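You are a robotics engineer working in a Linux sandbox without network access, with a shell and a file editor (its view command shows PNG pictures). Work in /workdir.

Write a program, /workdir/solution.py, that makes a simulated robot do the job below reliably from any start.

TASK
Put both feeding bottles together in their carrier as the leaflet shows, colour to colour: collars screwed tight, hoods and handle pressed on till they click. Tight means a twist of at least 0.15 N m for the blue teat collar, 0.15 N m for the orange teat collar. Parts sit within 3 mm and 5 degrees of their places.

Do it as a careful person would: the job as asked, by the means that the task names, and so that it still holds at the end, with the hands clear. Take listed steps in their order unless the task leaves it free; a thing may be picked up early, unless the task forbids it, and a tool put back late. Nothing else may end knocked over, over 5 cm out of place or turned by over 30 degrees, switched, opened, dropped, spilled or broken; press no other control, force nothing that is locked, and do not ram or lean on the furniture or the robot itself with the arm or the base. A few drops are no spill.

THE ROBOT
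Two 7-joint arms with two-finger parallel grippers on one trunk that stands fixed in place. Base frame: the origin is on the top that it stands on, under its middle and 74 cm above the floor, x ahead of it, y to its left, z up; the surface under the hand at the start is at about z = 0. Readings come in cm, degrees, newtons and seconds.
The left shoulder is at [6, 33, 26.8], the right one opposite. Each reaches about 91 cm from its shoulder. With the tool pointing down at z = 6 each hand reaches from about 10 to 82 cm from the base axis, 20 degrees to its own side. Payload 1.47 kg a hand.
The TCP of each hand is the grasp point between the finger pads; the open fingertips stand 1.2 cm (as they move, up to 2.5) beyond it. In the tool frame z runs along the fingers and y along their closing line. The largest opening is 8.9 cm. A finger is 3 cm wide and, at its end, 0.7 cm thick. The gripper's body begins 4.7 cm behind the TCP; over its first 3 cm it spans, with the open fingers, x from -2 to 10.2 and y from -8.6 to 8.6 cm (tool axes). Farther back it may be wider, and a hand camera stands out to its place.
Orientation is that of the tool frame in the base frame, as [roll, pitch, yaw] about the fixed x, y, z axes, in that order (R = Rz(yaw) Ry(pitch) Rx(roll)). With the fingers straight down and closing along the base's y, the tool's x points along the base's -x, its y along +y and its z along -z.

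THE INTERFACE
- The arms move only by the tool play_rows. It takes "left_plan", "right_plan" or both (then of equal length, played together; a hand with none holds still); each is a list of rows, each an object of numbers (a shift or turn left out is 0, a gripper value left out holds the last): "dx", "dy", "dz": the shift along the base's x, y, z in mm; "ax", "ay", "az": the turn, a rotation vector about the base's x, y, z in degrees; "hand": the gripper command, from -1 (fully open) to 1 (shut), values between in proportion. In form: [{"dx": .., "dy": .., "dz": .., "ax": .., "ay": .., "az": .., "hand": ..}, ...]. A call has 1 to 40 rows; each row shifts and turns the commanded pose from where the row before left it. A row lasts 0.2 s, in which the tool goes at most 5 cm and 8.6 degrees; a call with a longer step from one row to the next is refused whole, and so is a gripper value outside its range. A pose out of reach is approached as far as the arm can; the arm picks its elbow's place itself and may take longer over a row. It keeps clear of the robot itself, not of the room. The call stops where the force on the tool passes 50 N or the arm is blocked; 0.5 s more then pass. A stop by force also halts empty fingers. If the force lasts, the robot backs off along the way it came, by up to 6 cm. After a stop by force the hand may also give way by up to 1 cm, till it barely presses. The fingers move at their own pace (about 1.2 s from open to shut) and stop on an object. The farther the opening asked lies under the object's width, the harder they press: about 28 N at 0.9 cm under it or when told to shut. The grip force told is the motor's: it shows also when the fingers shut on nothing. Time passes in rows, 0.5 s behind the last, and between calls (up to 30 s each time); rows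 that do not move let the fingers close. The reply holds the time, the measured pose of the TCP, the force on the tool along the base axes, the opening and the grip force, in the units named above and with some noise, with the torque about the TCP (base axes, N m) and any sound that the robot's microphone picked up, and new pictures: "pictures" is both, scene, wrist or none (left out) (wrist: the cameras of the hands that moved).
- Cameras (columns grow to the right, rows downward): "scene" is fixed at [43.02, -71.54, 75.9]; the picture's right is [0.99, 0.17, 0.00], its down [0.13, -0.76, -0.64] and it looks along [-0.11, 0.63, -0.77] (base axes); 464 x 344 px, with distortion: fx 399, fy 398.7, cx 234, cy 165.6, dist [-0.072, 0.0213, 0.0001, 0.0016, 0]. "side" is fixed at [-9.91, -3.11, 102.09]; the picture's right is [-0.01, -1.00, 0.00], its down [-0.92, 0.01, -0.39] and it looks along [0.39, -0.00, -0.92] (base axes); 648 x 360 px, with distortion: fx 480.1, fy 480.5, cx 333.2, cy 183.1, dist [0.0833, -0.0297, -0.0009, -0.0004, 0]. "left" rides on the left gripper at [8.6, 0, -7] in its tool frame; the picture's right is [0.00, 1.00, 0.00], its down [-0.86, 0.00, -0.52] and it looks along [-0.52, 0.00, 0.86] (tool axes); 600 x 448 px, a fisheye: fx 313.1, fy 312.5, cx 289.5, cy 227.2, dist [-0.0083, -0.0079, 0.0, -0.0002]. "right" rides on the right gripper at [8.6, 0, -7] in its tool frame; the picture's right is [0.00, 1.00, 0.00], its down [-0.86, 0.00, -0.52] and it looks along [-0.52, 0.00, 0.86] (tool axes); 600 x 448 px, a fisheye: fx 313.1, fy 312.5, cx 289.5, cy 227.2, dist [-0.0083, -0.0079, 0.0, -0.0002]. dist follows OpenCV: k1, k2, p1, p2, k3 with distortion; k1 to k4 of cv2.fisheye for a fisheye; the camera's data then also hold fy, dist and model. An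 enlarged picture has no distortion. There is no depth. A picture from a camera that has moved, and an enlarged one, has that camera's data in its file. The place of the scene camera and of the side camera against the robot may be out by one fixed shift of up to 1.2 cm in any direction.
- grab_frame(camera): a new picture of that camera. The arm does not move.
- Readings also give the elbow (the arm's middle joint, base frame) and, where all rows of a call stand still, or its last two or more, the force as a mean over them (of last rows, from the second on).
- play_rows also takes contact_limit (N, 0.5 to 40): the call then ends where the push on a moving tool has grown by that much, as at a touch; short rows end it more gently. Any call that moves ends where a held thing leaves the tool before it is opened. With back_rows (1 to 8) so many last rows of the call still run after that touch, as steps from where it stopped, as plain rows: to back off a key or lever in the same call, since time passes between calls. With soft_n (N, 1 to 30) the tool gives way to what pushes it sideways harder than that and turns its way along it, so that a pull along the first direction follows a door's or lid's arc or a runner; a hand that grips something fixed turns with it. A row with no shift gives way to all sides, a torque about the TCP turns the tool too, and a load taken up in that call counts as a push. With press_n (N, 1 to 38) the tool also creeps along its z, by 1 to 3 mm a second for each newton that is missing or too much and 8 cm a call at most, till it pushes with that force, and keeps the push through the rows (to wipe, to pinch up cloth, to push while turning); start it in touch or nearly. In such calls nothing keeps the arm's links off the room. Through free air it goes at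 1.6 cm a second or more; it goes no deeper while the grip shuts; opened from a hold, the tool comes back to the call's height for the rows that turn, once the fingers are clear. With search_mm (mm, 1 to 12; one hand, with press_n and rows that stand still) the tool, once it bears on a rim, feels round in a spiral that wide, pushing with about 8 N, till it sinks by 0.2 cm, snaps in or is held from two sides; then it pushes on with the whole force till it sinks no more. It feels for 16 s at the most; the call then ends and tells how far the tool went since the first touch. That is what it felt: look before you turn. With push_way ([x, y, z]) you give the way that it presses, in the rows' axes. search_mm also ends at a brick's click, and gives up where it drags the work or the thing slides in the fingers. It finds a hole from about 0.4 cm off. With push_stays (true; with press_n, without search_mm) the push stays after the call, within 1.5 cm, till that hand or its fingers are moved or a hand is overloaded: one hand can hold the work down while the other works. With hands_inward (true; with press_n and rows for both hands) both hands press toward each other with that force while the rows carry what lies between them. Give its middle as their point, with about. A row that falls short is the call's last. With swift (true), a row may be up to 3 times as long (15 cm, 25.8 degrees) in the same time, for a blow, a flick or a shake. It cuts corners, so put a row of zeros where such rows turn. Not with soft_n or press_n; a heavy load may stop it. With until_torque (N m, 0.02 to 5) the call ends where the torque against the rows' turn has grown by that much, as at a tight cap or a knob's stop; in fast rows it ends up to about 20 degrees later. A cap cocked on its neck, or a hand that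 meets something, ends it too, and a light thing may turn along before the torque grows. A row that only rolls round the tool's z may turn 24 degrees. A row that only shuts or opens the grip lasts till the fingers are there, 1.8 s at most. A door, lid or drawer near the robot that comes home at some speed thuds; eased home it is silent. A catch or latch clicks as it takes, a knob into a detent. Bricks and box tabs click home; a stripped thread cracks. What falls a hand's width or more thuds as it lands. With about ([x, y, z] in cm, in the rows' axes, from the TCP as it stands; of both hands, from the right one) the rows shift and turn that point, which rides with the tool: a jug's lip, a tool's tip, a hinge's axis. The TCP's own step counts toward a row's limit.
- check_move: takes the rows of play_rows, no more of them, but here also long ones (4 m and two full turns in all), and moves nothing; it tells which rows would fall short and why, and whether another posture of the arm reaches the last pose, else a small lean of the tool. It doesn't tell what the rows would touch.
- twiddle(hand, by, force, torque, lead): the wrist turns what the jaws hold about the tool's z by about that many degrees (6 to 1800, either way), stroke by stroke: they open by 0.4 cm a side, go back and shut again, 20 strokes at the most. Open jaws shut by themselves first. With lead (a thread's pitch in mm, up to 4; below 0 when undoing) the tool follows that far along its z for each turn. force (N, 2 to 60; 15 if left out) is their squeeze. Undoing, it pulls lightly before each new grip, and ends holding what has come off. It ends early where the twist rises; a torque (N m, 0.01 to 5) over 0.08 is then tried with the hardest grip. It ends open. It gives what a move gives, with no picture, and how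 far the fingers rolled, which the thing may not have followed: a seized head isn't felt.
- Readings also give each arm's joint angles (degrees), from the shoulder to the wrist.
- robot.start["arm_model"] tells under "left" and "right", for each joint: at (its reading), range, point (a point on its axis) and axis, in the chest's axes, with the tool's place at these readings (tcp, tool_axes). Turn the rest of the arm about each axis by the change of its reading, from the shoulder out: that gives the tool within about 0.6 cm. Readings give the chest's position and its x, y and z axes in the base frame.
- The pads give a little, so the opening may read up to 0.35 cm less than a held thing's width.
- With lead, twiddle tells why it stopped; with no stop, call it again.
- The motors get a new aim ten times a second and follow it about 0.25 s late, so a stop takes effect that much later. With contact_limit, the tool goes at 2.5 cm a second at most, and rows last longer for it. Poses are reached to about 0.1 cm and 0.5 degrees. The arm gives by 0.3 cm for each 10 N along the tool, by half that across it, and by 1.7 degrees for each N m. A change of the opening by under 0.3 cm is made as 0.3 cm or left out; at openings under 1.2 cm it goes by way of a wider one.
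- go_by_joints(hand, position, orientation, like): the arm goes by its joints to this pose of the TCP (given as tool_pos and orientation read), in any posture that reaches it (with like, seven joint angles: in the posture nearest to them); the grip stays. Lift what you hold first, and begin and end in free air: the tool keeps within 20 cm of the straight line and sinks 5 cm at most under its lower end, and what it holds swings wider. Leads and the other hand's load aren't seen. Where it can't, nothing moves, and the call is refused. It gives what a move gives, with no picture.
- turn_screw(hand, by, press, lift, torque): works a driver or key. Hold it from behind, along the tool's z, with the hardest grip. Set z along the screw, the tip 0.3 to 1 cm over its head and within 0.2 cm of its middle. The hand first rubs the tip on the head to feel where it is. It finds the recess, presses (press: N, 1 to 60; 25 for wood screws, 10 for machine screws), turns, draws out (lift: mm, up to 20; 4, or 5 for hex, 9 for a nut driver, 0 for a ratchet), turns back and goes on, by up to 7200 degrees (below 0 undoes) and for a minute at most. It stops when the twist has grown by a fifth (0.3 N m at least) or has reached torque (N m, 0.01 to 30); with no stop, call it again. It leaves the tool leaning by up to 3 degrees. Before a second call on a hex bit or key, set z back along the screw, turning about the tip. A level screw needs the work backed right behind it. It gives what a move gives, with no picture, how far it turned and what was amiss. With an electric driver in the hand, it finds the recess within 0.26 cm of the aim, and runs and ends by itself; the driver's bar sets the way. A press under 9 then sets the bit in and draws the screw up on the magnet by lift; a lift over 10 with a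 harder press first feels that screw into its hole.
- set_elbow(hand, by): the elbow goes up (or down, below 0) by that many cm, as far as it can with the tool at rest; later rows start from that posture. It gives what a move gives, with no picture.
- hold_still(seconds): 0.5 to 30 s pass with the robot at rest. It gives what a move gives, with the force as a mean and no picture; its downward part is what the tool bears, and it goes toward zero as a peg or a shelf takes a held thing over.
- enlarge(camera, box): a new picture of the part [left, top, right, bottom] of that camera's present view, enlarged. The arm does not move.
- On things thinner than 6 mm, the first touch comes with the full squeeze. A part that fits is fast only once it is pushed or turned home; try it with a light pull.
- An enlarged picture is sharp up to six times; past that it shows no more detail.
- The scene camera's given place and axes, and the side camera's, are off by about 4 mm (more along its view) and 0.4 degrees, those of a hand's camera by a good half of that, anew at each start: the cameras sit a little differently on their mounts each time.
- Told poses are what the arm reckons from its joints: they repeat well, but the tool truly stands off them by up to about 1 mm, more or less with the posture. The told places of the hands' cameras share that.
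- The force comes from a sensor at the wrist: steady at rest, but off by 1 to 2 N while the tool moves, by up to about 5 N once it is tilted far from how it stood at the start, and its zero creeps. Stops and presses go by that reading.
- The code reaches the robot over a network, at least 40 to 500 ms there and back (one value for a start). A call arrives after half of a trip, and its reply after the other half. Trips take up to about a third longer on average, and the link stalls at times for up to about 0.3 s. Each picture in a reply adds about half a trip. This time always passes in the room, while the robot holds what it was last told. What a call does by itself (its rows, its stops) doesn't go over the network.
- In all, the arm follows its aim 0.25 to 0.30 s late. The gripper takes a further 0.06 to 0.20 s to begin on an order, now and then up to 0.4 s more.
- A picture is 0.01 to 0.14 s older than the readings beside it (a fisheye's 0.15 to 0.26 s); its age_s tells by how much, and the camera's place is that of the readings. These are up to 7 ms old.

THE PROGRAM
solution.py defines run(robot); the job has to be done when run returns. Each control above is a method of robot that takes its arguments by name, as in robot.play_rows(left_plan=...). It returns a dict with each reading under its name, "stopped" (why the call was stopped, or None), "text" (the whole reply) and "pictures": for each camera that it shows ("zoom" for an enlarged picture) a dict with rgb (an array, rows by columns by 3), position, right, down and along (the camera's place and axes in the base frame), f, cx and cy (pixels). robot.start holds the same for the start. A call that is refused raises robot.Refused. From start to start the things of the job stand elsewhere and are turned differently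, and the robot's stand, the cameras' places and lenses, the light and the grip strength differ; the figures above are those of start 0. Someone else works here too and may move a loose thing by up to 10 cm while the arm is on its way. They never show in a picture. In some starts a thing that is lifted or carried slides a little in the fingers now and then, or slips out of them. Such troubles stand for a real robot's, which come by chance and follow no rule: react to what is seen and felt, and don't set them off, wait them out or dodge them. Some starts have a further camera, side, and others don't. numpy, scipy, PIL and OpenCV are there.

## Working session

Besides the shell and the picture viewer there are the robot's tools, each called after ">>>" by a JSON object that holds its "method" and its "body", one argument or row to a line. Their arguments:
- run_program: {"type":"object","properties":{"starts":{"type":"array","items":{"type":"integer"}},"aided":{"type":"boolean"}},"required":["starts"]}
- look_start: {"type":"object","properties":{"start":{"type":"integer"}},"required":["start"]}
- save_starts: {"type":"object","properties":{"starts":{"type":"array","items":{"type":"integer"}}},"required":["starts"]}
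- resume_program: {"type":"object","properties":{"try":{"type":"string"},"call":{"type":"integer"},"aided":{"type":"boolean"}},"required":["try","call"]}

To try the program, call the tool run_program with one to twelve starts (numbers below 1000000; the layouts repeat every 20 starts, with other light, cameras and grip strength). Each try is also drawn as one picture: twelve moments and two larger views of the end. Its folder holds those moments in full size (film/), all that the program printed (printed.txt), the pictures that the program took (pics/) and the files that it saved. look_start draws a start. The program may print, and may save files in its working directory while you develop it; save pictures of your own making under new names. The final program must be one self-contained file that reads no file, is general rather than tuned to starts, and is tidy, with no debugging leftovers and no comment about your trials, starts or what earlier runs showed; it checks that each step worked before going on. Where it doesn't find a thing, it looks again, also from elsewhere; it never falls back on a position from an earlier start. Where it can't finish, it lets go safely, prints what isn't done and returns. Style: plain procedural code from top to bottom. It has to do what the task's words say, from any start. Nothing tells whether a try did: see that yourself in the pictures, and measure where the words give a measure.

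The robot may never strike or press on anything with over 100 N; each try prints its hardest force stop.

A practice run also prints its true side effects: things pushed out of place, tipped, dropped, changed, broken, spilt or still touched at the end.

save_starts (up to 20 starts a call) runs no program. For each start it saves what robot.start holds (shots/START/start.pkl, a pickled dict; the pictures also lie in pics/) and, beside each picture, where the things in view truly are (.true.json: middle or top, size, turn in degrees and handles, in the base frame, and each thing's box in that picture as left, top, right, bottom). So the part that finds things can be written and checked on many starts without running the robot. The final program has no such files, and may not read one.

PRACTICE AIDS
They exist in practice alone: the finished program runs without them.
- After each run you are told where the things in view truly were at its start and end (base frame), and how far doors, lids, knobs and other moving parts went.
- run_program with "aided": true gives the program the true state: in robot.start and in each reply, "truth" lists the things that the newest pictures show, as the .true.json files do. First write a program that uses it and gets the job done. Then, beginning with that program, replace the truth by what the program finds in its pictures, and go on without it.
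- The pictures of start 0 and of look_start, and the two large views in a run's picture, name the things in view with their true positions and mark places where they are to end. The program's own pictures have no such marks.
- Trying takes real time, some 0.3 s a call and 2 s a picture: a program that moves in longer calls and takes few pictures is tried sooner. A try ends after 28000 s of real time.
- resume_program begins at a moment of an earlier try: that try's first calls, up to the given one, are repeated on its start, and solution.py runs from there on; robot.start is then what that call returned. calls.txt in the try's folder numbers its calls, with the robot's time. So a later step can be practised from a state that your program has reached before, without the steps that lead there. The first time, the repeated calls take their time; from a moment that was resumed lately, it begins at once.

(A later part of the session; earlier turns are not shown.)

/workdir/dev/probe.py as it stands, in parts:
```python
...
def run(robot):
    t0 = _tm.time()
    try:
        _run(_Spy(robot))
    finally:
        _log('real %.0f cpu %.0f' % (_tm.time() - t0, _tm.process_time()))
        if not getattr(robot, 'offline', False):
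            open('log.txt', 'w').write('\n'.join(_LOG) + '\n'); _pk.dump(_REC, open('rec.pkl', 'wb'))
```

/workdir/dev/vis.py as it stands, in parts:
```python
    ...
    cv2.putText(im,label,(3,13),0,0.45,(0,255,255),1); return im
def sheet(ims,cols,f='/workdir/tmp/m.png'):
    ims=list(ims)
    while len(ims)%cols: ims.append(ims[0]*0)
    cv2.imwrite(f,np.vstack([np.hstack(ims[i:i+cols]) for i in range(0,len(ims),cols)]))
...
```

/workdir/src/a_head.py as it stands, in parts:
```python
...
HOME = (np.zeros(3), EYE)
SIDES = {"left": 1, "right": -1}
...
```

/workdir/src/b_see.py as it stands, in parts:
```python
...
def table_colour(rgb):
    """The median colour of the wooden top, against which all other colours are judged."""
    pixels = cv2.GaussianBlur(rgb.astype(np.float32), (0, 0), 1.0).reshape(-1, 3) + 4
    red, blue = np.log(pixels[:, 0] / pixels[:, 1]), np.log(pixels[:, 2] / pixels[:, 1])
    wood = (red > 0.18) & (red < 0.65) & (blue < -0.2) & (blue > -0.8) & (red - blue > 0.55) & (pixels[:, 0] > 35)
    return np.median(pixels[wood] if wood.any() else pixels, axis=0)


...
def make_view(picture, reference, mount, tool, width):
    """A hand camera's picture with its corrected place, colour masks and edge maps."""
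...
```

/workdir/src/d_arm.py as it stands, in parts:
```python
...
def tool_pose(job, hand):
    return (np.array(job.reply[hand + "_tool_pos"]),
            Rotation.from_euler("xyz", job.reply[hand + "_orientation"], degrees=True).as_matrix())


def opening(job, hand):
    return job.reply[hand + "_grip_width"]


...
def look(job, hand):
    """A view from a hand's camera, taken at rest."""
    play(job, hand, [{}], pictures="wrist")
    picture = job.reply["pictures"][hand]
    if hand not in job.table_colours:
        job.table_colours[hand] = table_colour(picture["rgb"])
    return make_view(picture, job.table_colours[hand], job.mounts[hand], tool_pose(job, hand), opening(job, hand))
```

>>> {"method": "run_program", "body": {
  "starts": [0,1,2,4,5,9,12,13,15,19],
  "aided": true
}}

```text
start 0: the program ran to its end; ended at 26 s after 10 calls; force stops 0; side effects: none; picture: runs/013_start0/film.png
truly, at the start (base frame, cm): bottle carrier middle [27.1, -0.2, 1.7], turned -7.0 degrees; blue feeding bottle middle [34.4, 38.5, 5.7], turned -66.0 degrees; vent tube middle [38.5, 31.6, 4.6], turned 114.0 degrees; teat middle [34.4, 21.1, 2.5], turned 114.0 degrees; orange feeding bottle middle [31.3, -44.6, 5.7], turned -95.0 degrees; vent tube middle [40.0, -37.3, 4.6], turned 85.0 degrees; teat middle [32.7, -28.6, 2.5], turned 85.0 degrees; blue teat collar middle [23.5, -42.9, 1.6], turned 85.0 degrees; blue bottle hood middle [21.1, 31.6, 2.7], turned 114.0 degrees; orange teat collar middle [26.7, 18.7, 1.6], turned 114.0 degrees; orange bottle hood middle [24.7, -28.9, 2.7], turned 85.0 degrees; carrier handle middle [39.3, -45.8, 9.7], turned 85.0 degrees; bottle leaflet middle [60.8, -11.7, 13.3], turned -89.0 degrees;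 green drying tray middle [31.2, 28.4, 3.0], turned -66.0 degrees; purple drying tray middle [32.0, -36.6, 3.0], turned -95.0 degrees
truly, at the end (base frame, cm): bottle carrier middle [27.1, -0.2, 1.7], turned -7.0 degrees; blue feeding bottle middle [34.4, 38.5, 5.7], turned -66.0 degrees; vent tube middle [38.5, 31.6, 4.6], turned 114.0 degrees; teat middle [34.4, 21.1, 2.5], turned 114.0 degrees; orange feeding bottle middle [31.3, -44.6, 5.7], turned -95.0 degrees; vent tube middle [40.0, -37.3, 4.6], turned 85.0 degrees; teat middle [32.7, -28.6, 2.5], turned 85.0 degrees; blue teat collar middle [23.5, -42.9, 1.6], turned 85.0 degrees; blue bottle hood middle [21.1, 31.6, 2.7], turned 114.0 degrees; orange teat collar middle [26.7, 18.7, 1.6], turned 114.0 degrees; orange bottle hood middle [24.7, -28.9, 2.7], turned 85.0 degrees; carrier handle middle [39.3, -45.8, 9.7], turned 85.0 degrees; purple drying tray middle [32.0, -36.6, 3.0], turned -95.0 degrees; green drying tray middle [31.2, 28.4, 3.0], turned -66.0 degrees; bottle leaflet middle [60.8, -11.7, 13.3], turned -89.0 degrees

start 1: the program ran to its end; ended at 25 s after 10 calls; force stops 0; side effects: none; picture: runs/013_start1/film.png
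truly, at the start (base frame, cm): bottle carrier middle [32.2, 2.7, 1.7], turned 56.0 degrees; blue feeding bottle middle [40.6, 47.7, 5.7], turned -98.0 degrees; vent tube middle [40.5, 39.7, 4.6], turned 82.0 degrees; teat middle [31.5, 32.8, 2.5], turned 82.0 degrees; orange feeding bottle middle [34.8, -35.4, 5.7], turned -94.0 degrees; vent tube middle [43.3, -28.0, 4.6], turned 86.0 degrees; teat middle [36.0, -19.4, 2.5], turned 86.0 degrees; blue teat collar middle [26.9, -33.8, 1.6], turned 86.0 degrees; blue bottle hood middle [25.6, 48.7, 2.7], turned 82.0 degrees; orange teat collar middle [23.8, 34.9, 1.6], turned 82.0 degrees; orange bottle hood middle [27.9, -19.8, 2.7], turned 86.0 degrees; carrier handle middle [42.7, -36.5, 9.7], turned 86.0 degrees; green drying tray middle [32.6, 40.7, 3.0], turned -98.0 degrees; bottle leaflet middle [62.5, 6.0, 13.3], turned -90.0 degrees; purple drying tray middle [35.4, -27.4, 3.0], turned -94.0 degrees
truly, at the end (base frame, cm): bottle carrier middle [32.2, 2.7, 1.7], turned 56.0 degrees; blue feeding bottle middle [40.6, 47.7, 5.7], turned -98.0 degrees; vent tube middle [40.5, 39.7, 4.6], turned 82.0 degrees; teat middle [31.5, 32.8, 2.5], turned 82.0 degrees; orange feeding bottle middle [34.8, -35.4, 5.7], turned -94.0 degrees; vent tube middle [43.3, -28.0, 4.6], turned 86.0 degrees; teat middle [36.0, -19.4, 2.5], turned 86.0 degrees; blue teat collar middle [26.9, -33.8, 1.6], turned 86.0 degrees; blue bottle hood middle [25.6, 48.7, 2.7], turned 82.0 degrees; orange teat collar middle [23.8, 34.9, 1.6], turned 82.0 degrees; orange bottle hood middle [27.9, -19.8, 2.7], turned 86.0 degrees; carrier handle middle [42.7, -36.5, 9.7], turned 86.0 degrees; green drying tray middle [32.6, 40.7, 3.0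], turned -98.0 degrees; purple drying tray middle [35.4, -27.4, 3.0], turned -94.0 degrees

start 2: the program ran to its end; ended at 23 s after 10 calls; force stops 0; side effects: none; picture: runs/013_start2/film.png
truly, at the start (base frame, cm): bottle carrier middle [38.8, -2.6, 1.7], turned -22.0 degrees; blue feeding bottle middle [34.7, 41.8, 5.7], turned -63.0 degrees; vent tube middle [39.2, 35.1, 4.6], turned 117.0 degrees; teat middle [35.6, 24.4, 2.5], turned 117.0 degrees; orange feeding bottle middle [33.3, -38.4, 5.7], turned -102.0 degrees; vent tube middle [42.7, -32.1, 4.6], turned 78.0 degrees; teat middle [36.5, -22.7, 2.5], turned 78.0 degrees; blue teat collar middle [25.7, -35.8, 1.6], turned 78.0 degrees; blue bottle hood middle [21.8, 34.2, 2.7], turned 117.0 degrees; orange teat collar middle [28.0, 21.7, 1.6], turned 117.0 degrees; orange bottle hood middle [28.5, -22.1, 2.7], turned 78.0 degrees; carrier handle middle [41.0, -40.5, 9.7], turned 78.0 degrees; green drying tray middle [32.0, 31.5, 3.0], turned -63.0 degrees; bottle leaflet middle [62.5, 1.0, 13.3], turned -90.0 degrees; purple drying tray middle [34.9, -30.5, 3.0], turned -102.0 degrees
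truly, at the end (base frame, cm): bottle carrier middle [38.8, -2.6, 1.7], turned -22.0 degrees; blue feeding bottle middle [34.7, 41.8, 5.7], turned -63.0 degrees; vent tube middle [39.2, 35.1, 4.6], turned 117.0 degrees; teat middle [35.6, 24.4, 2.5], turned 117.0 degrees; orange feeding bottle middle [33.3, -38.4, 5.7], turned -102.0 degrees; vent tube middle [42.7, -32.1, 4.6], turned 78.0 degrees; teat middle [36.5, -22.7, 2.5], turned 78.0 degrees; blue teat collar middle [25.7, -35.8, 1.6], turned 78.0 degrees; blue bottle hood middle [21.8, 34.2, 2.7], turned 117.0 degrees; orange teat collar middle [28.0, 21.7, 1.6], turned 117.0 degrees; orange bottle hood middle [28.5, -22.1, 2.7], turned 78.0 degrees; carrier handle middle [41.0, -40.5, 9.7], turned 78.0 degrees; green drying tray middle [32.0, 31.5, 3.0], turned -63.0 degrees; purple drying tray middle [34.9, -30.5, 3.0], turned -102.0 degrees

start 4: the program ran to its end; ended at 26 s after 10 calls; force stops 0; side effects: none; picture: runs/013_start4/film.png
truly, at the start (base frame, cm): bottle carrier middle [24.5, 5.6, 1.7], turned 125.0 degrees; blue feeding bottle middle [38.2, 40.9, 5.7], turned -100.0 degrees; vent tube middle [37.8, 32.8, 4.6], turned 80.0 degrees; teat middle [28.6, 26.3, 2.5], turned 80.0 degrees; orange feeding bottle middle [29.2, -41.8, 5.7], turned -81.0 degrees; vent tube middle [35.9, -32.7, 4.6], turned 99.0 degrees; teat middle [26.8, -26.0, 2.5], turned 99.0 degrees; blue teat collar middle [21.1, -42.0, 1.6], turned 99.0 degrees; blue bottle hood middle [23.2, 42.4, 2.7], turned 80.0 degrees; orange teat collar middle [20.9, 28.6, 1.6], turned 80.0 degrees; orange bottle hood middle [19.1, -28.2, 2.7], turned 99.0 degrees; carrier handle middle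 [37.2, -41.1, 9.7], turned 99.0 degrees; bottle leaflet middle [57.5, 1.0, 13.3], turned -90.0 degrees; green drying tray middle [29.9, 34.1, 3.0], turned -100.0 degrees
truly, at the end (base frame, cm): bottle carrier middle [24.5, 5.6, 1.7], turned 125.0 degrees; blue feeding bottle middle [38.2, 40.9, 5.7], turned -100.0 degrees; vent tube middle [37.8, 32.8, 4.6], turned 80.0 degrees; teat middle [28.6, 26.3, 2.5], turned 80.0 degrees; orange feeding bottle middle [29.2, -41.8, 5.7], turned -81.0 degrees; vent tube middle [35.9, -32.7, 4.6], turned 99.0 degrees; teat middle [26.8, -26.0, 2.5], turned 99.0 degrees; blue teat collar middle [21.1, -42.0, 1.6], turned 99.0 degrees; blue bottle hood middle [23.2, 42.4, 2.7], turned 80.0 degrees; orange teat collar middle [20.9, 28.6, 1.6], turned 80.0 degrees; orange bottle hood middle [19.1, -28.2, 2.7], turned 99.0 degrees; carrier handle middle [37.2, -41.1, 9.7], turned 99.0 degrees; green drying tray middle [29.9, 34.1, 3.0], turned -100.0 degrees; purple drying tray middle [28.0, -33.9, 3.0], turned -81.0 degrees

start 5: the program ran to its end; ended at 23 s after 10 calls; force stops 0; side effects: none; picture: runs/013_start5/film.png
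truly, at the start (base frame, cm): bottle carrier middle [38.7, -7.9, 1.7], turned -29.0 degrees; blue feeding bottle middle [44.1, 36.9, 5.7], turned -99.0 degrees; vent tube middle [43.8, 28.8, 4.6], turned 81.0 degrees; teat middle [34.7, 22.1, 2.5], turned 81.0 degrees; orange feeding bottle middle [32.5, -43.9, 5.7], turned -99.0 degrees; vent tube middle [41.6, -37.3, 4.6], turned 81.0 degrees; teat middle [35.0, -28.1, 2.5], turned 81.0 degrees; blue teat collar middle [24.7, -41.6, 1.6], turned 81.0 degrees; blue bottle hood middle [29.1, 38.2, 2.7], turned 81.0 degrees; orange teat collar middle [27.0, 24.3, 1.6], turned 81.0 degrees; orange bottle hood middle [27.0, -27.8, 2.7], turned 81.0 degrees; carrier handle middle [40.3, -45.7, 9.7], turned 81.0 degrees; bottle leaflet middle [62.5, -4.0, 13.3], turned -90.0 degrees; purple drying tray middle [33.7, -36.0, 3.0], turned -99.0 degrees; green drying tray middle [35.9, 30.0, 3.0], turned -99.0 degrees
truly, at the end (base frame, cm): bottle carrier middle [38.7, -7.9, 1.7], turned -29.0 degrees; blue feeding bottle middle [44.1, 36.9, 5.7], turned -99.0 degrees; vent tube middle [43.8, 28.8, 4.6], turned 81.0 degrees; teat middle [34.7, 22.1, 2.5], turned 81.0 degrees; orange feeding bottle middle [32.5, -43.9, 5.7], turned -99.0 degrees; vent tube middle [41.6, -37.3, 4.6], turned 81.0 degrees; teat middle [35.0, -28.1, 2.5], turned 81.0 degrees; blue teat collar middle [24.7, -41.6, 1.6], turned 81.0 degrees; blue bottle hood middle [29.1, 38.2, 2.7], turned 81.0 degrees; orange teat collar middle [27.0, 24.3, 1.6], turned 81.0 degrees; orange bottle hood middle [27.0, -27.8, 2.7], turned 81.0 degrees; carrier handle middle [40.3, -45.7, 9.7], turned 81.0 degrees; purple drying tray middle [33.7, -36.0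, 3.0], turned -99.0 degrees; green drying tray middle [35.9, 30.0, 3.0], turned -99.0 degrees

start 9: the program ran to its end; ended at 25 s after 10 calls; force stops 0; side effects: none; picture: runs/013_start9/film.png
truly, at the start (base frame, cm): bottle carrier middle [28.9, 6.8, 1.7], turned 139.0 degrees; blue feeding bottle middle [35.1, 43.1, 5.7], turned -89.0 degrees; vent tube middle [36.2, 35.1, 4.6], turned 91.0 degrees; teat middle [28.3, 27.0, 2.5], turned 91.0 degrees; orange feeding bottle middle [28.0, -40.6, 5.7], turned -96.0 degrees; vent tube middle [36.8, -33.5, 4.6], turned 84.0 degrees; teat middle [29.7, -24.7, 2.5], turned 84.0 degrees; blue teat collar middle [20.1, -38.7, 1.6], turned 84.0 degrees; blue bottle hood middle [20.1, 41.8, 2.7], turned 91.0 degrees; orange teat collar middle [20.3, 27.8, 1.6], turned 91.0 degrees; orange bottle hood middle [21.6, -24.8, 2.7], turned 84.0 degrees; carrier handle middle [35.9, -41.9, 9.7], turned 84.0 degrees; bottle leaflet middle [55.8, 7.8, 13.3], turned -86.0 degrees; green drying tray middle [28.2, 35.0, 3.0], turned -89.0 degrees; purple drying tray middle [28.8, -32.6, 3.0], turned -96.0 degrees
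truly, at the end (base frame, cm): bottle carrier middle [28.9, 6.8, 1.7], turned 139.0 degrees; blue feeding bottle middle [35.1, 43.1, 5.7], turned -89.0 degrees; vent tube middle [36.2, 35.1, 4.6], turned 91.0 degrees; teat middle [28.3, 27.0, 2.5], turned 91.0 degrees; orange feeding bottle middle [28.0, -40.6, 5.7], turned -96.0 degrees; vent tube middle [36.8, -33.5, 4.6], turned 84.0 degrees; teat middle [29.7, -24.7, 2.5], turned 84.0 degrees; blue teat collar middle [20.1, -38.7, 1.6], turned 84.0 degrees; blue bottle hood middle [20.1, 41.8, 2.7], turned 91.0 degrees; orange teat collar middle [20.3, 27.8, 1.6], turned 91.0 degrees; orange bottle hood middle [21.6, -24.8, 2.7], turned 84.0 degrees; carrier handle middle [35.9, -41.9, 9.7], turned 84.0 degrees; green drying tray middle [28.2, 35.0, 3.0], turned -89.0 degrees; purple drying tray middle [28.8, -32.6, 3.0], turned -96.0 degrees; bottle leaflet middle [55.8, 7.8, 13.3], turned -86.0 degrees

start 12: the program ran to its end; ended at 28 s after 10 calls; force stops 0; side effects: none; picture: runs/013_start12/film.png
truly, at the start (base frame, cm): bottle carrier middle [35.3, 19.7, 1.7], turned 178.0 degrees; blue feeding bottle middle [38.2, 48.2, 5.7], turned -88.0 degrees; vent tube middle [39.4, 40.2, 4.6], turned 92.0 degrees; teat middle [31.6, 32.0, 2.5], turned 92.0 degrees; orange feeding bottle middle [31.9, -32.2, 5.7], turned -100.0 degrees; vent tube middle [41.2, -25.8, 4.6], turned 80.0 degrees; teat middle [34.8, -16.5, 2.5], turned 80.0 degrees; blue teat collar middle [24.2, -29.8, 1.6], turned 80.0 degrees; blue bottle hood middle [23.2, 46.7, 2.7], turned 92.0 degrees; orange teat collar middle [23.6, 32.8, 1.6], turned 92.0 degrees; orange bottle hood middle [26.7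, -16.0, 2.7], turned 80.0 degrees; carrier handle middle [39.6, -34.2, 9.7], turned 80.0 degrees; green drying tray middle [31.4, 40.0, 3.0], turned -88.0 degrees; bottle leaflet middle [62.6, 11.4, 13.3], turned -90.0 degrees; purple drying tray middle [33.3, -24.3, 3.0], turned -100.0 degrees
truly, at the end (base frame, cm): bottle carrier middle [35.3, 19.7, 1.7], turned 178.0 degrees; blue feeding bottle middle [38.2, 48.2, 5.7], turned -88.0 degrees; vent tube middle [39.4, 40.2, 4.6], turned 92.0 degrees; teat middle [31.6, 32.0, 2.5], turned 92.0 degrees; orange feeding bottle middle [31.9, -32.2, 5.7], turned -100.0 degrees; vent tube middle [41.2, -25.8, 4.6], turned 80.0 degrees; teat middle [34.8, -16.5, 2.5], turned 80.0 degrees; blue teat collar middle [24.2, -29.8, 1.6], turned 80.0 degrees; blue bottle hood middle [23.2, 46.7, 2.7], turned 92.0 degrees; orange teat collar middle [23.6, 32.8, 1.6], turned 92.0 degrees; orange bottle hood middle [26.7, -16.0, 2.7], turned 80.0 degrees; carrier handle middle [39.6, -34.2, 9.7], turned 80.0 degrees; green drying tray middle [31.4, 40.0, 3.0], turned -88.0 degrees; purple drying tray middle [33.3, -24.3, 3.0], turned -100.0 degrees

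start 13: the program ran to its end; ended at 22 s after 10 calls; force stops 0; side effects: none; picture: runs/013_start13/film.png
truly, at the start (base frame, cm): bottle carrier middle [23.6, 3.0, 1.7], turned -166.0 degrees; blue feeding bottle middle [35.7, 39.9, 5.7], turned -86.0 degrees; vent tube middle [37.3, 32.0, 4.6], turned 94.0 degrees; teat middle [30.0, 23.4, 2.5], turned 94.0 degrees; orange feeding bottle middle [28.9, -39.4, 5.7], turned -101.0 degrees; vent tube middle [38.3, -33.1, 4.6], turned 79.0 degrees; teat middle [32.0, -23.7, 2.5], turned 79.0 degrees; blue teat collar middle [21.2, -36.9, 1.6], turned 79.0 degrees; blue bottle hood middle [20.8, 37.7, 2.7], turned 94.0 degrees; orange teat collar middle [21.9, 23.7, 1.6], turned 94.0 degrees; orange bottle hood middle [23.9, -23.2, 2.7], turned 79.0 degrees; carrier handle middle [36.6, -41.5, 9.7], turned 79.0 degrees; bottle leaflet middle [57.5, 1.0, 13.3], turned -90.0 degrees; green drying tray middle [29.3, 31.3, 3.0], turned -86.0 degrees; purple drying tray middle [30.4, -31.6, 3.0], turned -101.0 degrees
truly, at the end (base frame, cm): bottle carrier middle [23.6, 3.0, 1.7], turned -166.0 degrees; blue feeding bottle middle [35.7, 39.9, 5.7], turned -86.0 degrees; vent tube middle [37.3, 32.0, 4.6], turned 94.0 degrees; teat middle [30.0, 23.4, 2.5], turned 94.0 degrees; orange feeding bottle middle [28.9, -39.4, 5.7], turned -101.0 degrees; vent tube middle [38.3, -33.1, 4.6], turned 79.0 degrees; teat middle [32.0, -23.7, 2.5], turned 79.0 degrees; blue teat collar middle [21.2, -36.9, 1.6], turned 79.0 degrees; blue bottle hood middle [20.8, 37.7, 2.7], turned 94.0 degrees; orange teat collar middle [21.9, 23.7, 1.6], turned 94.0 degrees; orange bottle hood middle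 [23.9, -23.2, 2.7], turned 79.0 degrees; carrier handle middle [36.6, -41.5, 9.7], turned 79.0 degrees; purple drying tray middle [30.4, -31.6, 3.0], turned -101.0 degrees; green drying tray middle [29.3, 31.3, 3.0], turned -86.0 degrees

start 15: the program ran to its end; ended at 23 s after 10 calls; force stops 0; side effects: none; picture: runs/013_start15/film.png
truly, at the start (base frame, cm): bottle carrier middle [22.6, -7.0, 1.7], turned -22.0 degrees; blue feeding bottle middle [36.3, 25.8, 5.7], turned -101.0 degrees; vent tube middle [35.7, 17.7, 4.6], turned 79.0 degrees; teat middle [26.3, 11.4, 2.5], turned 79.0 degrees; orange feeding bottle middle [31.2, -48.9, 5.7], turned -73.0 degrees; vent tube middle [36.6, -38.9, 4.6], turned 107.0 degrees; teat middle [26.6, -33.6, 2.5], turned 107.0 degrees; blue teat collar middle [23.3, -50.2, 1.6], turned 107.0 degrees; blue bottle hood middle [21.4, 27.7, 2.7], turned 79.0 degrees; orange teat collar middle [18.7, 14.0, 1.6], turned 79.0 degrees; orange bottle hood middle [19.3, -36.8, 2.7], turned 107.0 degrees; carrier handle middle [39.0, -47.1, 9.7], turned 107.0 degrees; bottle leaflet middle [57.5, -9.0, 13.3], turned -90.0 degrees; green drying tray middle [27.9, 19.3, 3.0], turned -101.0 degrees; purple drying tray middle [28.9, -41.2, 3.0], turned -73.0 degrees
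truly, at the end (base frame, cm): bottle carrier middle [22.6, -7.0, 1.7], turned -22.0 degrees; blue feeding bottle middle [36.3, 25.8, 5.7], turned -101.0 degrees; vent tube middle [35.7, 17.7, 4.6], turned 79.0 degrees; teat middle [26.3, 11.4, 2.5], turned 79.0 degrees; orange feeding bottle middle [31.2, -48.9, 5.7], turned -73.0 degrees; vent tube middle [36.6, -38.9, 4.6], turned 107.0 degrees; teat middle [26.6, -33.6, 2.5], turned 107.0 degrees; blue teat collar middle [23.3, -50.2, 1.6], turned 107.0 degrees; blue bottle hood middle [21.4, 27.7, 2.7], turned 79.0 degrees; orange teat collar middle [18.7, 14.0, 1.6], turned 79.0 degrees; orange bottle hood middle [19.3, -36.8, 2.7], turned 107.0 degrees; carrier handle middle [39.0, -47.1, 9.7], turned 107.0 degrees; purple drying tray middle [28.9, -41.2, 3.0], turned -73.0 degrees; green drying tray middle [27.9, 19.3, 3.0], turned -101.0 degrees; bottle leaflet middle [57.5, -9.0, 13.3], turned -90.0 degrees

start 19: the program ran to its end; ended at 24 s after 10 calls; force stops 0; side effects: none; picture: runs/013_start19/film.png
truly, at the start (base frame, cm): bottle carrier middle [35.5, -2.8, 1.7], turned -161.0 degrees; blue feeding bottle middle [41.5, 44.6, 5.7], turned -93.0 degrees; vent tube middle [42.0, 36.5, 4.6], turned 87.0 degrees; teat middle [33.6, 29.0, 2.5], turned 87.0 degrees; orange feeding bottle middle [31.8, -37.1, 5.7], turned -91.0 degrees; vent tube middle [39.9, -29.3, 4.6], turned 89.0 degrees; teat middle [32.0, -21.1, 2.5], turned 89.0 degrees; blue teat collar middle [23.8, -36.0, 1.6], turned 89.0 degrees; blue bottle hood middle [26.5, 44.4, 2.7], turned 87.0 degrees; orange teat collar middle [25.7, 30.5, 1.6], turned 87.0 degrees; orange bottle hood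 middle [24.0, -22.0, 2.7], turned 89.0 degrees; carrier handle middle [39.7, -37.8, 9.7], turned 89.0 degrees; bottle leaflet middle [58.9, -1.2, 13.3], turned -84.0 degrees; green drying tray middle [34.1, 37.0, 3.0], turned -93.0 degrees; purple drying tray middle [31.9, -29.1, 3.0], turned -91.0 degrees
truly, at the end (base frame, cm): bottle carrier middle [35.5, -2.8, 1.7], turned -161.0 degrees; blue feeding bottle middle [41.5, 44.6, 5.7], turned -93.0 degrees; vent tube middle [42.0, 36.5, 4.6], turned 87.0 degrees; teat middle [33.6, 29.0, 2.5], turned 87.0 degrees; orange feeding bottle middle [31.8, -37.1, 5.7], turned -91.0 degrees; vent tube middle [39.9, -29.3, 4.6], turned 89.0 degrees; teat middle [32.0, -21.1, 2.5], turned 89.0 degrees; blue teat collar middle [23.8, -36.0, 1.6], turned 89.0 degrees; blue bottle hood middle [26.5, 44.4, 2.7], turned 87.0 degrees; orange teat collar middle [25.7, 30.5, 1.6], turned 87.0 degrees; orange bottle hood middle [24.0, -22.0, 2.7], turned 89.0 degrees; carrier handle middle [39.7, -37.8, 9.7], turned 89.0 degrees; green drying tray middle [34.1, 37.0, 3.0], turned -93.0 degrees; purple drying tray middle [31.9, -29.1, 3.0], turned -91.0 degrees
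```

```bash
cd /workdir && cat >> dev/vis.py <<'E'
def rec_of(run): return pickle.load(open(f'/workdir/runs/{run}/rec.pkl','rb'))
def tool_of(r,h): return np.array(r[h+'_tool_pos']),Rotation.from_euler('xyz',r[h+'_orientation'],degrees=True).as_matrix()
def views_of(run,mounts=None):
    out=[];ref={}
    for n,(name,k,r) in enumerate(rec_of(run)):
        if name=='start' or isinstance(r,str): continue
        for h,p in r.get('pictures',{}).items():
            if h in SIDES:
                ref.setdefault(h,table_colour(p['rgb'])); v=make_view(p,ref[h],(mounts or {}).get(h,HOME),tool_of(r,h),r[h+'_grip_width']); v.update(p=p,hand=h,n=n,truth=r.get('truth')); out.append(v)
    return out
def pic(run,ns,cols=3,s=1.0,f='/workdir/tmp/m.png'):
    R=rec_of(run); ims=[]
    for n in ns:
        for h,p in R[n][2]['pictures'].items():
            im=cv2.resize(cv2.convertScaleAbs(p['rgb'][:,:,::-1],alpha=1.25),None,fx=s,fy=s,interpolation=cv2.INTER_AREA if s<1 else cv2.INTER_CUBIC); cv2.putText(im,f'{run} #{n} {h}',(4,14),0,0.45,(0,255,255),1); ims.append(im)
    sheet(ims,cols,f)
def maskpic(v):
    C=dict(wood=(40,60,90),tray=(70,70,70),white=(255,255,255),green=(0,255,0),tan=(120,220,255),orange=(0,100,255),blue=(255,80,0)); im=np.zeros(v['tones'].shape,np.uint8)
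    for k,c in C.items(): im[v['masks'][k]>0]=c
    return im
E
cat runs/013_start0/log.txt | cut -c1-200; python3 - <<'E'
import sys; sys.path.insert(0,'/workdir/dev')
from vis import *
ims=[]
for s in (0,9,15):
    V=views_of(f'013_start{s}')
    for v in V[:2]: ims+= [cv2.resize(x,None,fx=.75,fy=.75,interpolation=cv2.INTER_AREA) for x in (v['p']['rgb'][:,:,::-1],maskpic(v))]
sheet(ims,4)
E
```

```text
cat: runs/013_start0/log.txt: No such file or directory
Traceback (most recent call last):
  File "<stdin>", line 5, in <module>
  File "/workdir/dev/vis.py", line 39, in views_of
    for n,(name,k,r) in enumerate(rec_of(run)):
                                  ~~~~~~^^^^^
  File "/workdir/dev/vis.py", line 35, in rec_of
    def rec_of(run): return pickle.load(open(f'/workdir/runs/{run}/rec.pkl','rb'))
                                        ~~~~^^^^^^^^^^^^^^^^^^^^^^^^^^^^^^^^^^^^^
FileNotFoundError: [Errno 2] No such file or directory: '/workdir/runs/013_start0/rec.pkl'
```

View /workdir/tmp/m.png

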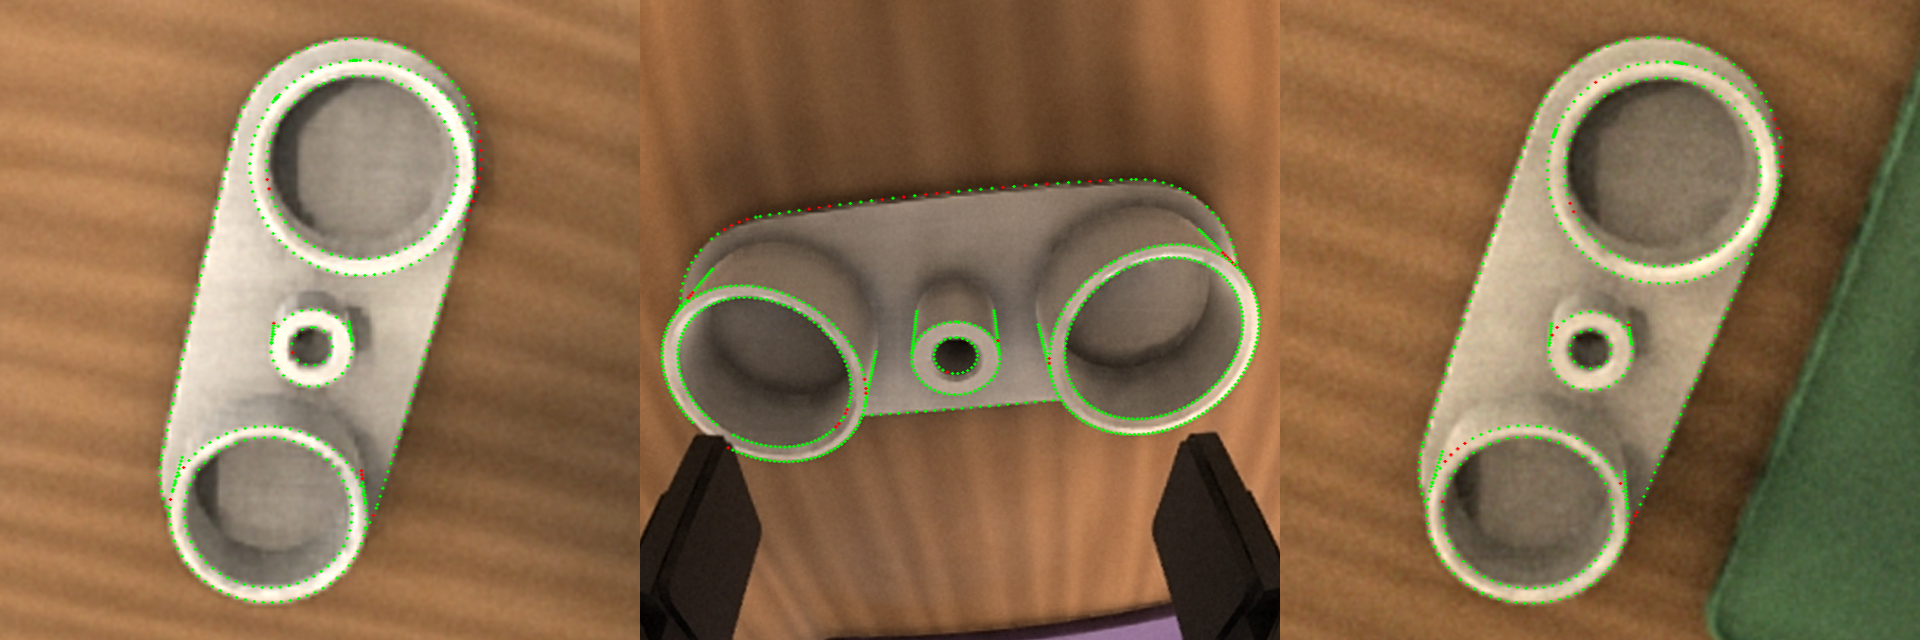

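```bash
cd /workdir && sed -i "s/if not getattr(robot, 'offline', False):/if '_OFFLINE' not in globals():/" dev/probe.py && ls runs/013_start0/pics && cat runs/013_start0/pics/005_left.json | head -c 900; cat runs/013_start0/calls.txt | tr '\n' ';'
```

```text
000_left.json
000_left.png
000_right.json
000_right.png
000_scene.json
000_scene.png
000_side.json
000_side.png
007_left.json
007_left.png
008_right.json
008_right.png
011_left.json
011_left.png
013_right.json
013_right.png
1 1.3 s play_rows;2 2.7 s play_rows;3 8.5 s play_rows;4 14.3 s play_rows;5 15.4 s play_rows;6 16.6 s play_rows;7 19.9 s play_rows;8 21.0 s play_rows;9 24.3 s play_rows;10 25.3 s play_rows;cat: runs/013_start0/pics/005_left.json: No such file or directory
```

```bash
cd /workdir && cat runs/013_start0/pics/007_left.json | tr -d ' \n'; echo; cat >> dev/vis.py <<'E'
import json
def old_views(run):
    out=[];ref={}
    for f in sorted(glob.glob(f'/workdir/runs/{run}/pics/*.json')):
        h=f[:-5].split('_')[-1]
        if h not in SIDES or '/000_' in f: continue
        p={k:(np.array(x) if isinstance(x,list) else x) for k,x in json.load(open(f)).items()}; p['rgb']=cv2.imread(f[:-4]+'png')[:,:,::-1].copy()
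        ax=np.array([p['right'],p['down'],p['along']]).T; M=np.array([[0,1,0],[-.8563,0,-.5165],[-.5165,0,.8563]]).T; R=ax@M.T
        ref.setdefault(h,table_colour(p['rgb'])); v=make_view(p,ref[h],HOME,(p['position']-R@[8.63,0,-6.97],R),8.88); v.update(p=p,hand=h); out.append(v)
    return out
E
python3 - <<'E'
import sys; sys.path.insert(0,'/workdir/dev')
from vis import *
ims=[]
for s in (0,9,15):
    V=old_views(f'013_start{s}')
    for v in V[:2]: ims+= [cv2.resize(x,None,fx=.75,fy=.75,interpolation=cv2.INTER_AREA) for x in (v['p']['rgb'][:,:,::-1],maskpic(v))]
sheet(ims,4)
E
```

```text
{"position":[38.34,27.96,43.27],"right":[-0.002,-1.0,-0.0011],"down":[-0.9326,0.0014,0.3608],"along":[-0.3608,0.0018,-0.9326],"f":313.1,"cx":289.5,"cy":227.2,"fy":312.5,"dist":[-0.0083,-0.0079,0.0,-0.0002],"model":"fisheye","age_s":0.239}
```

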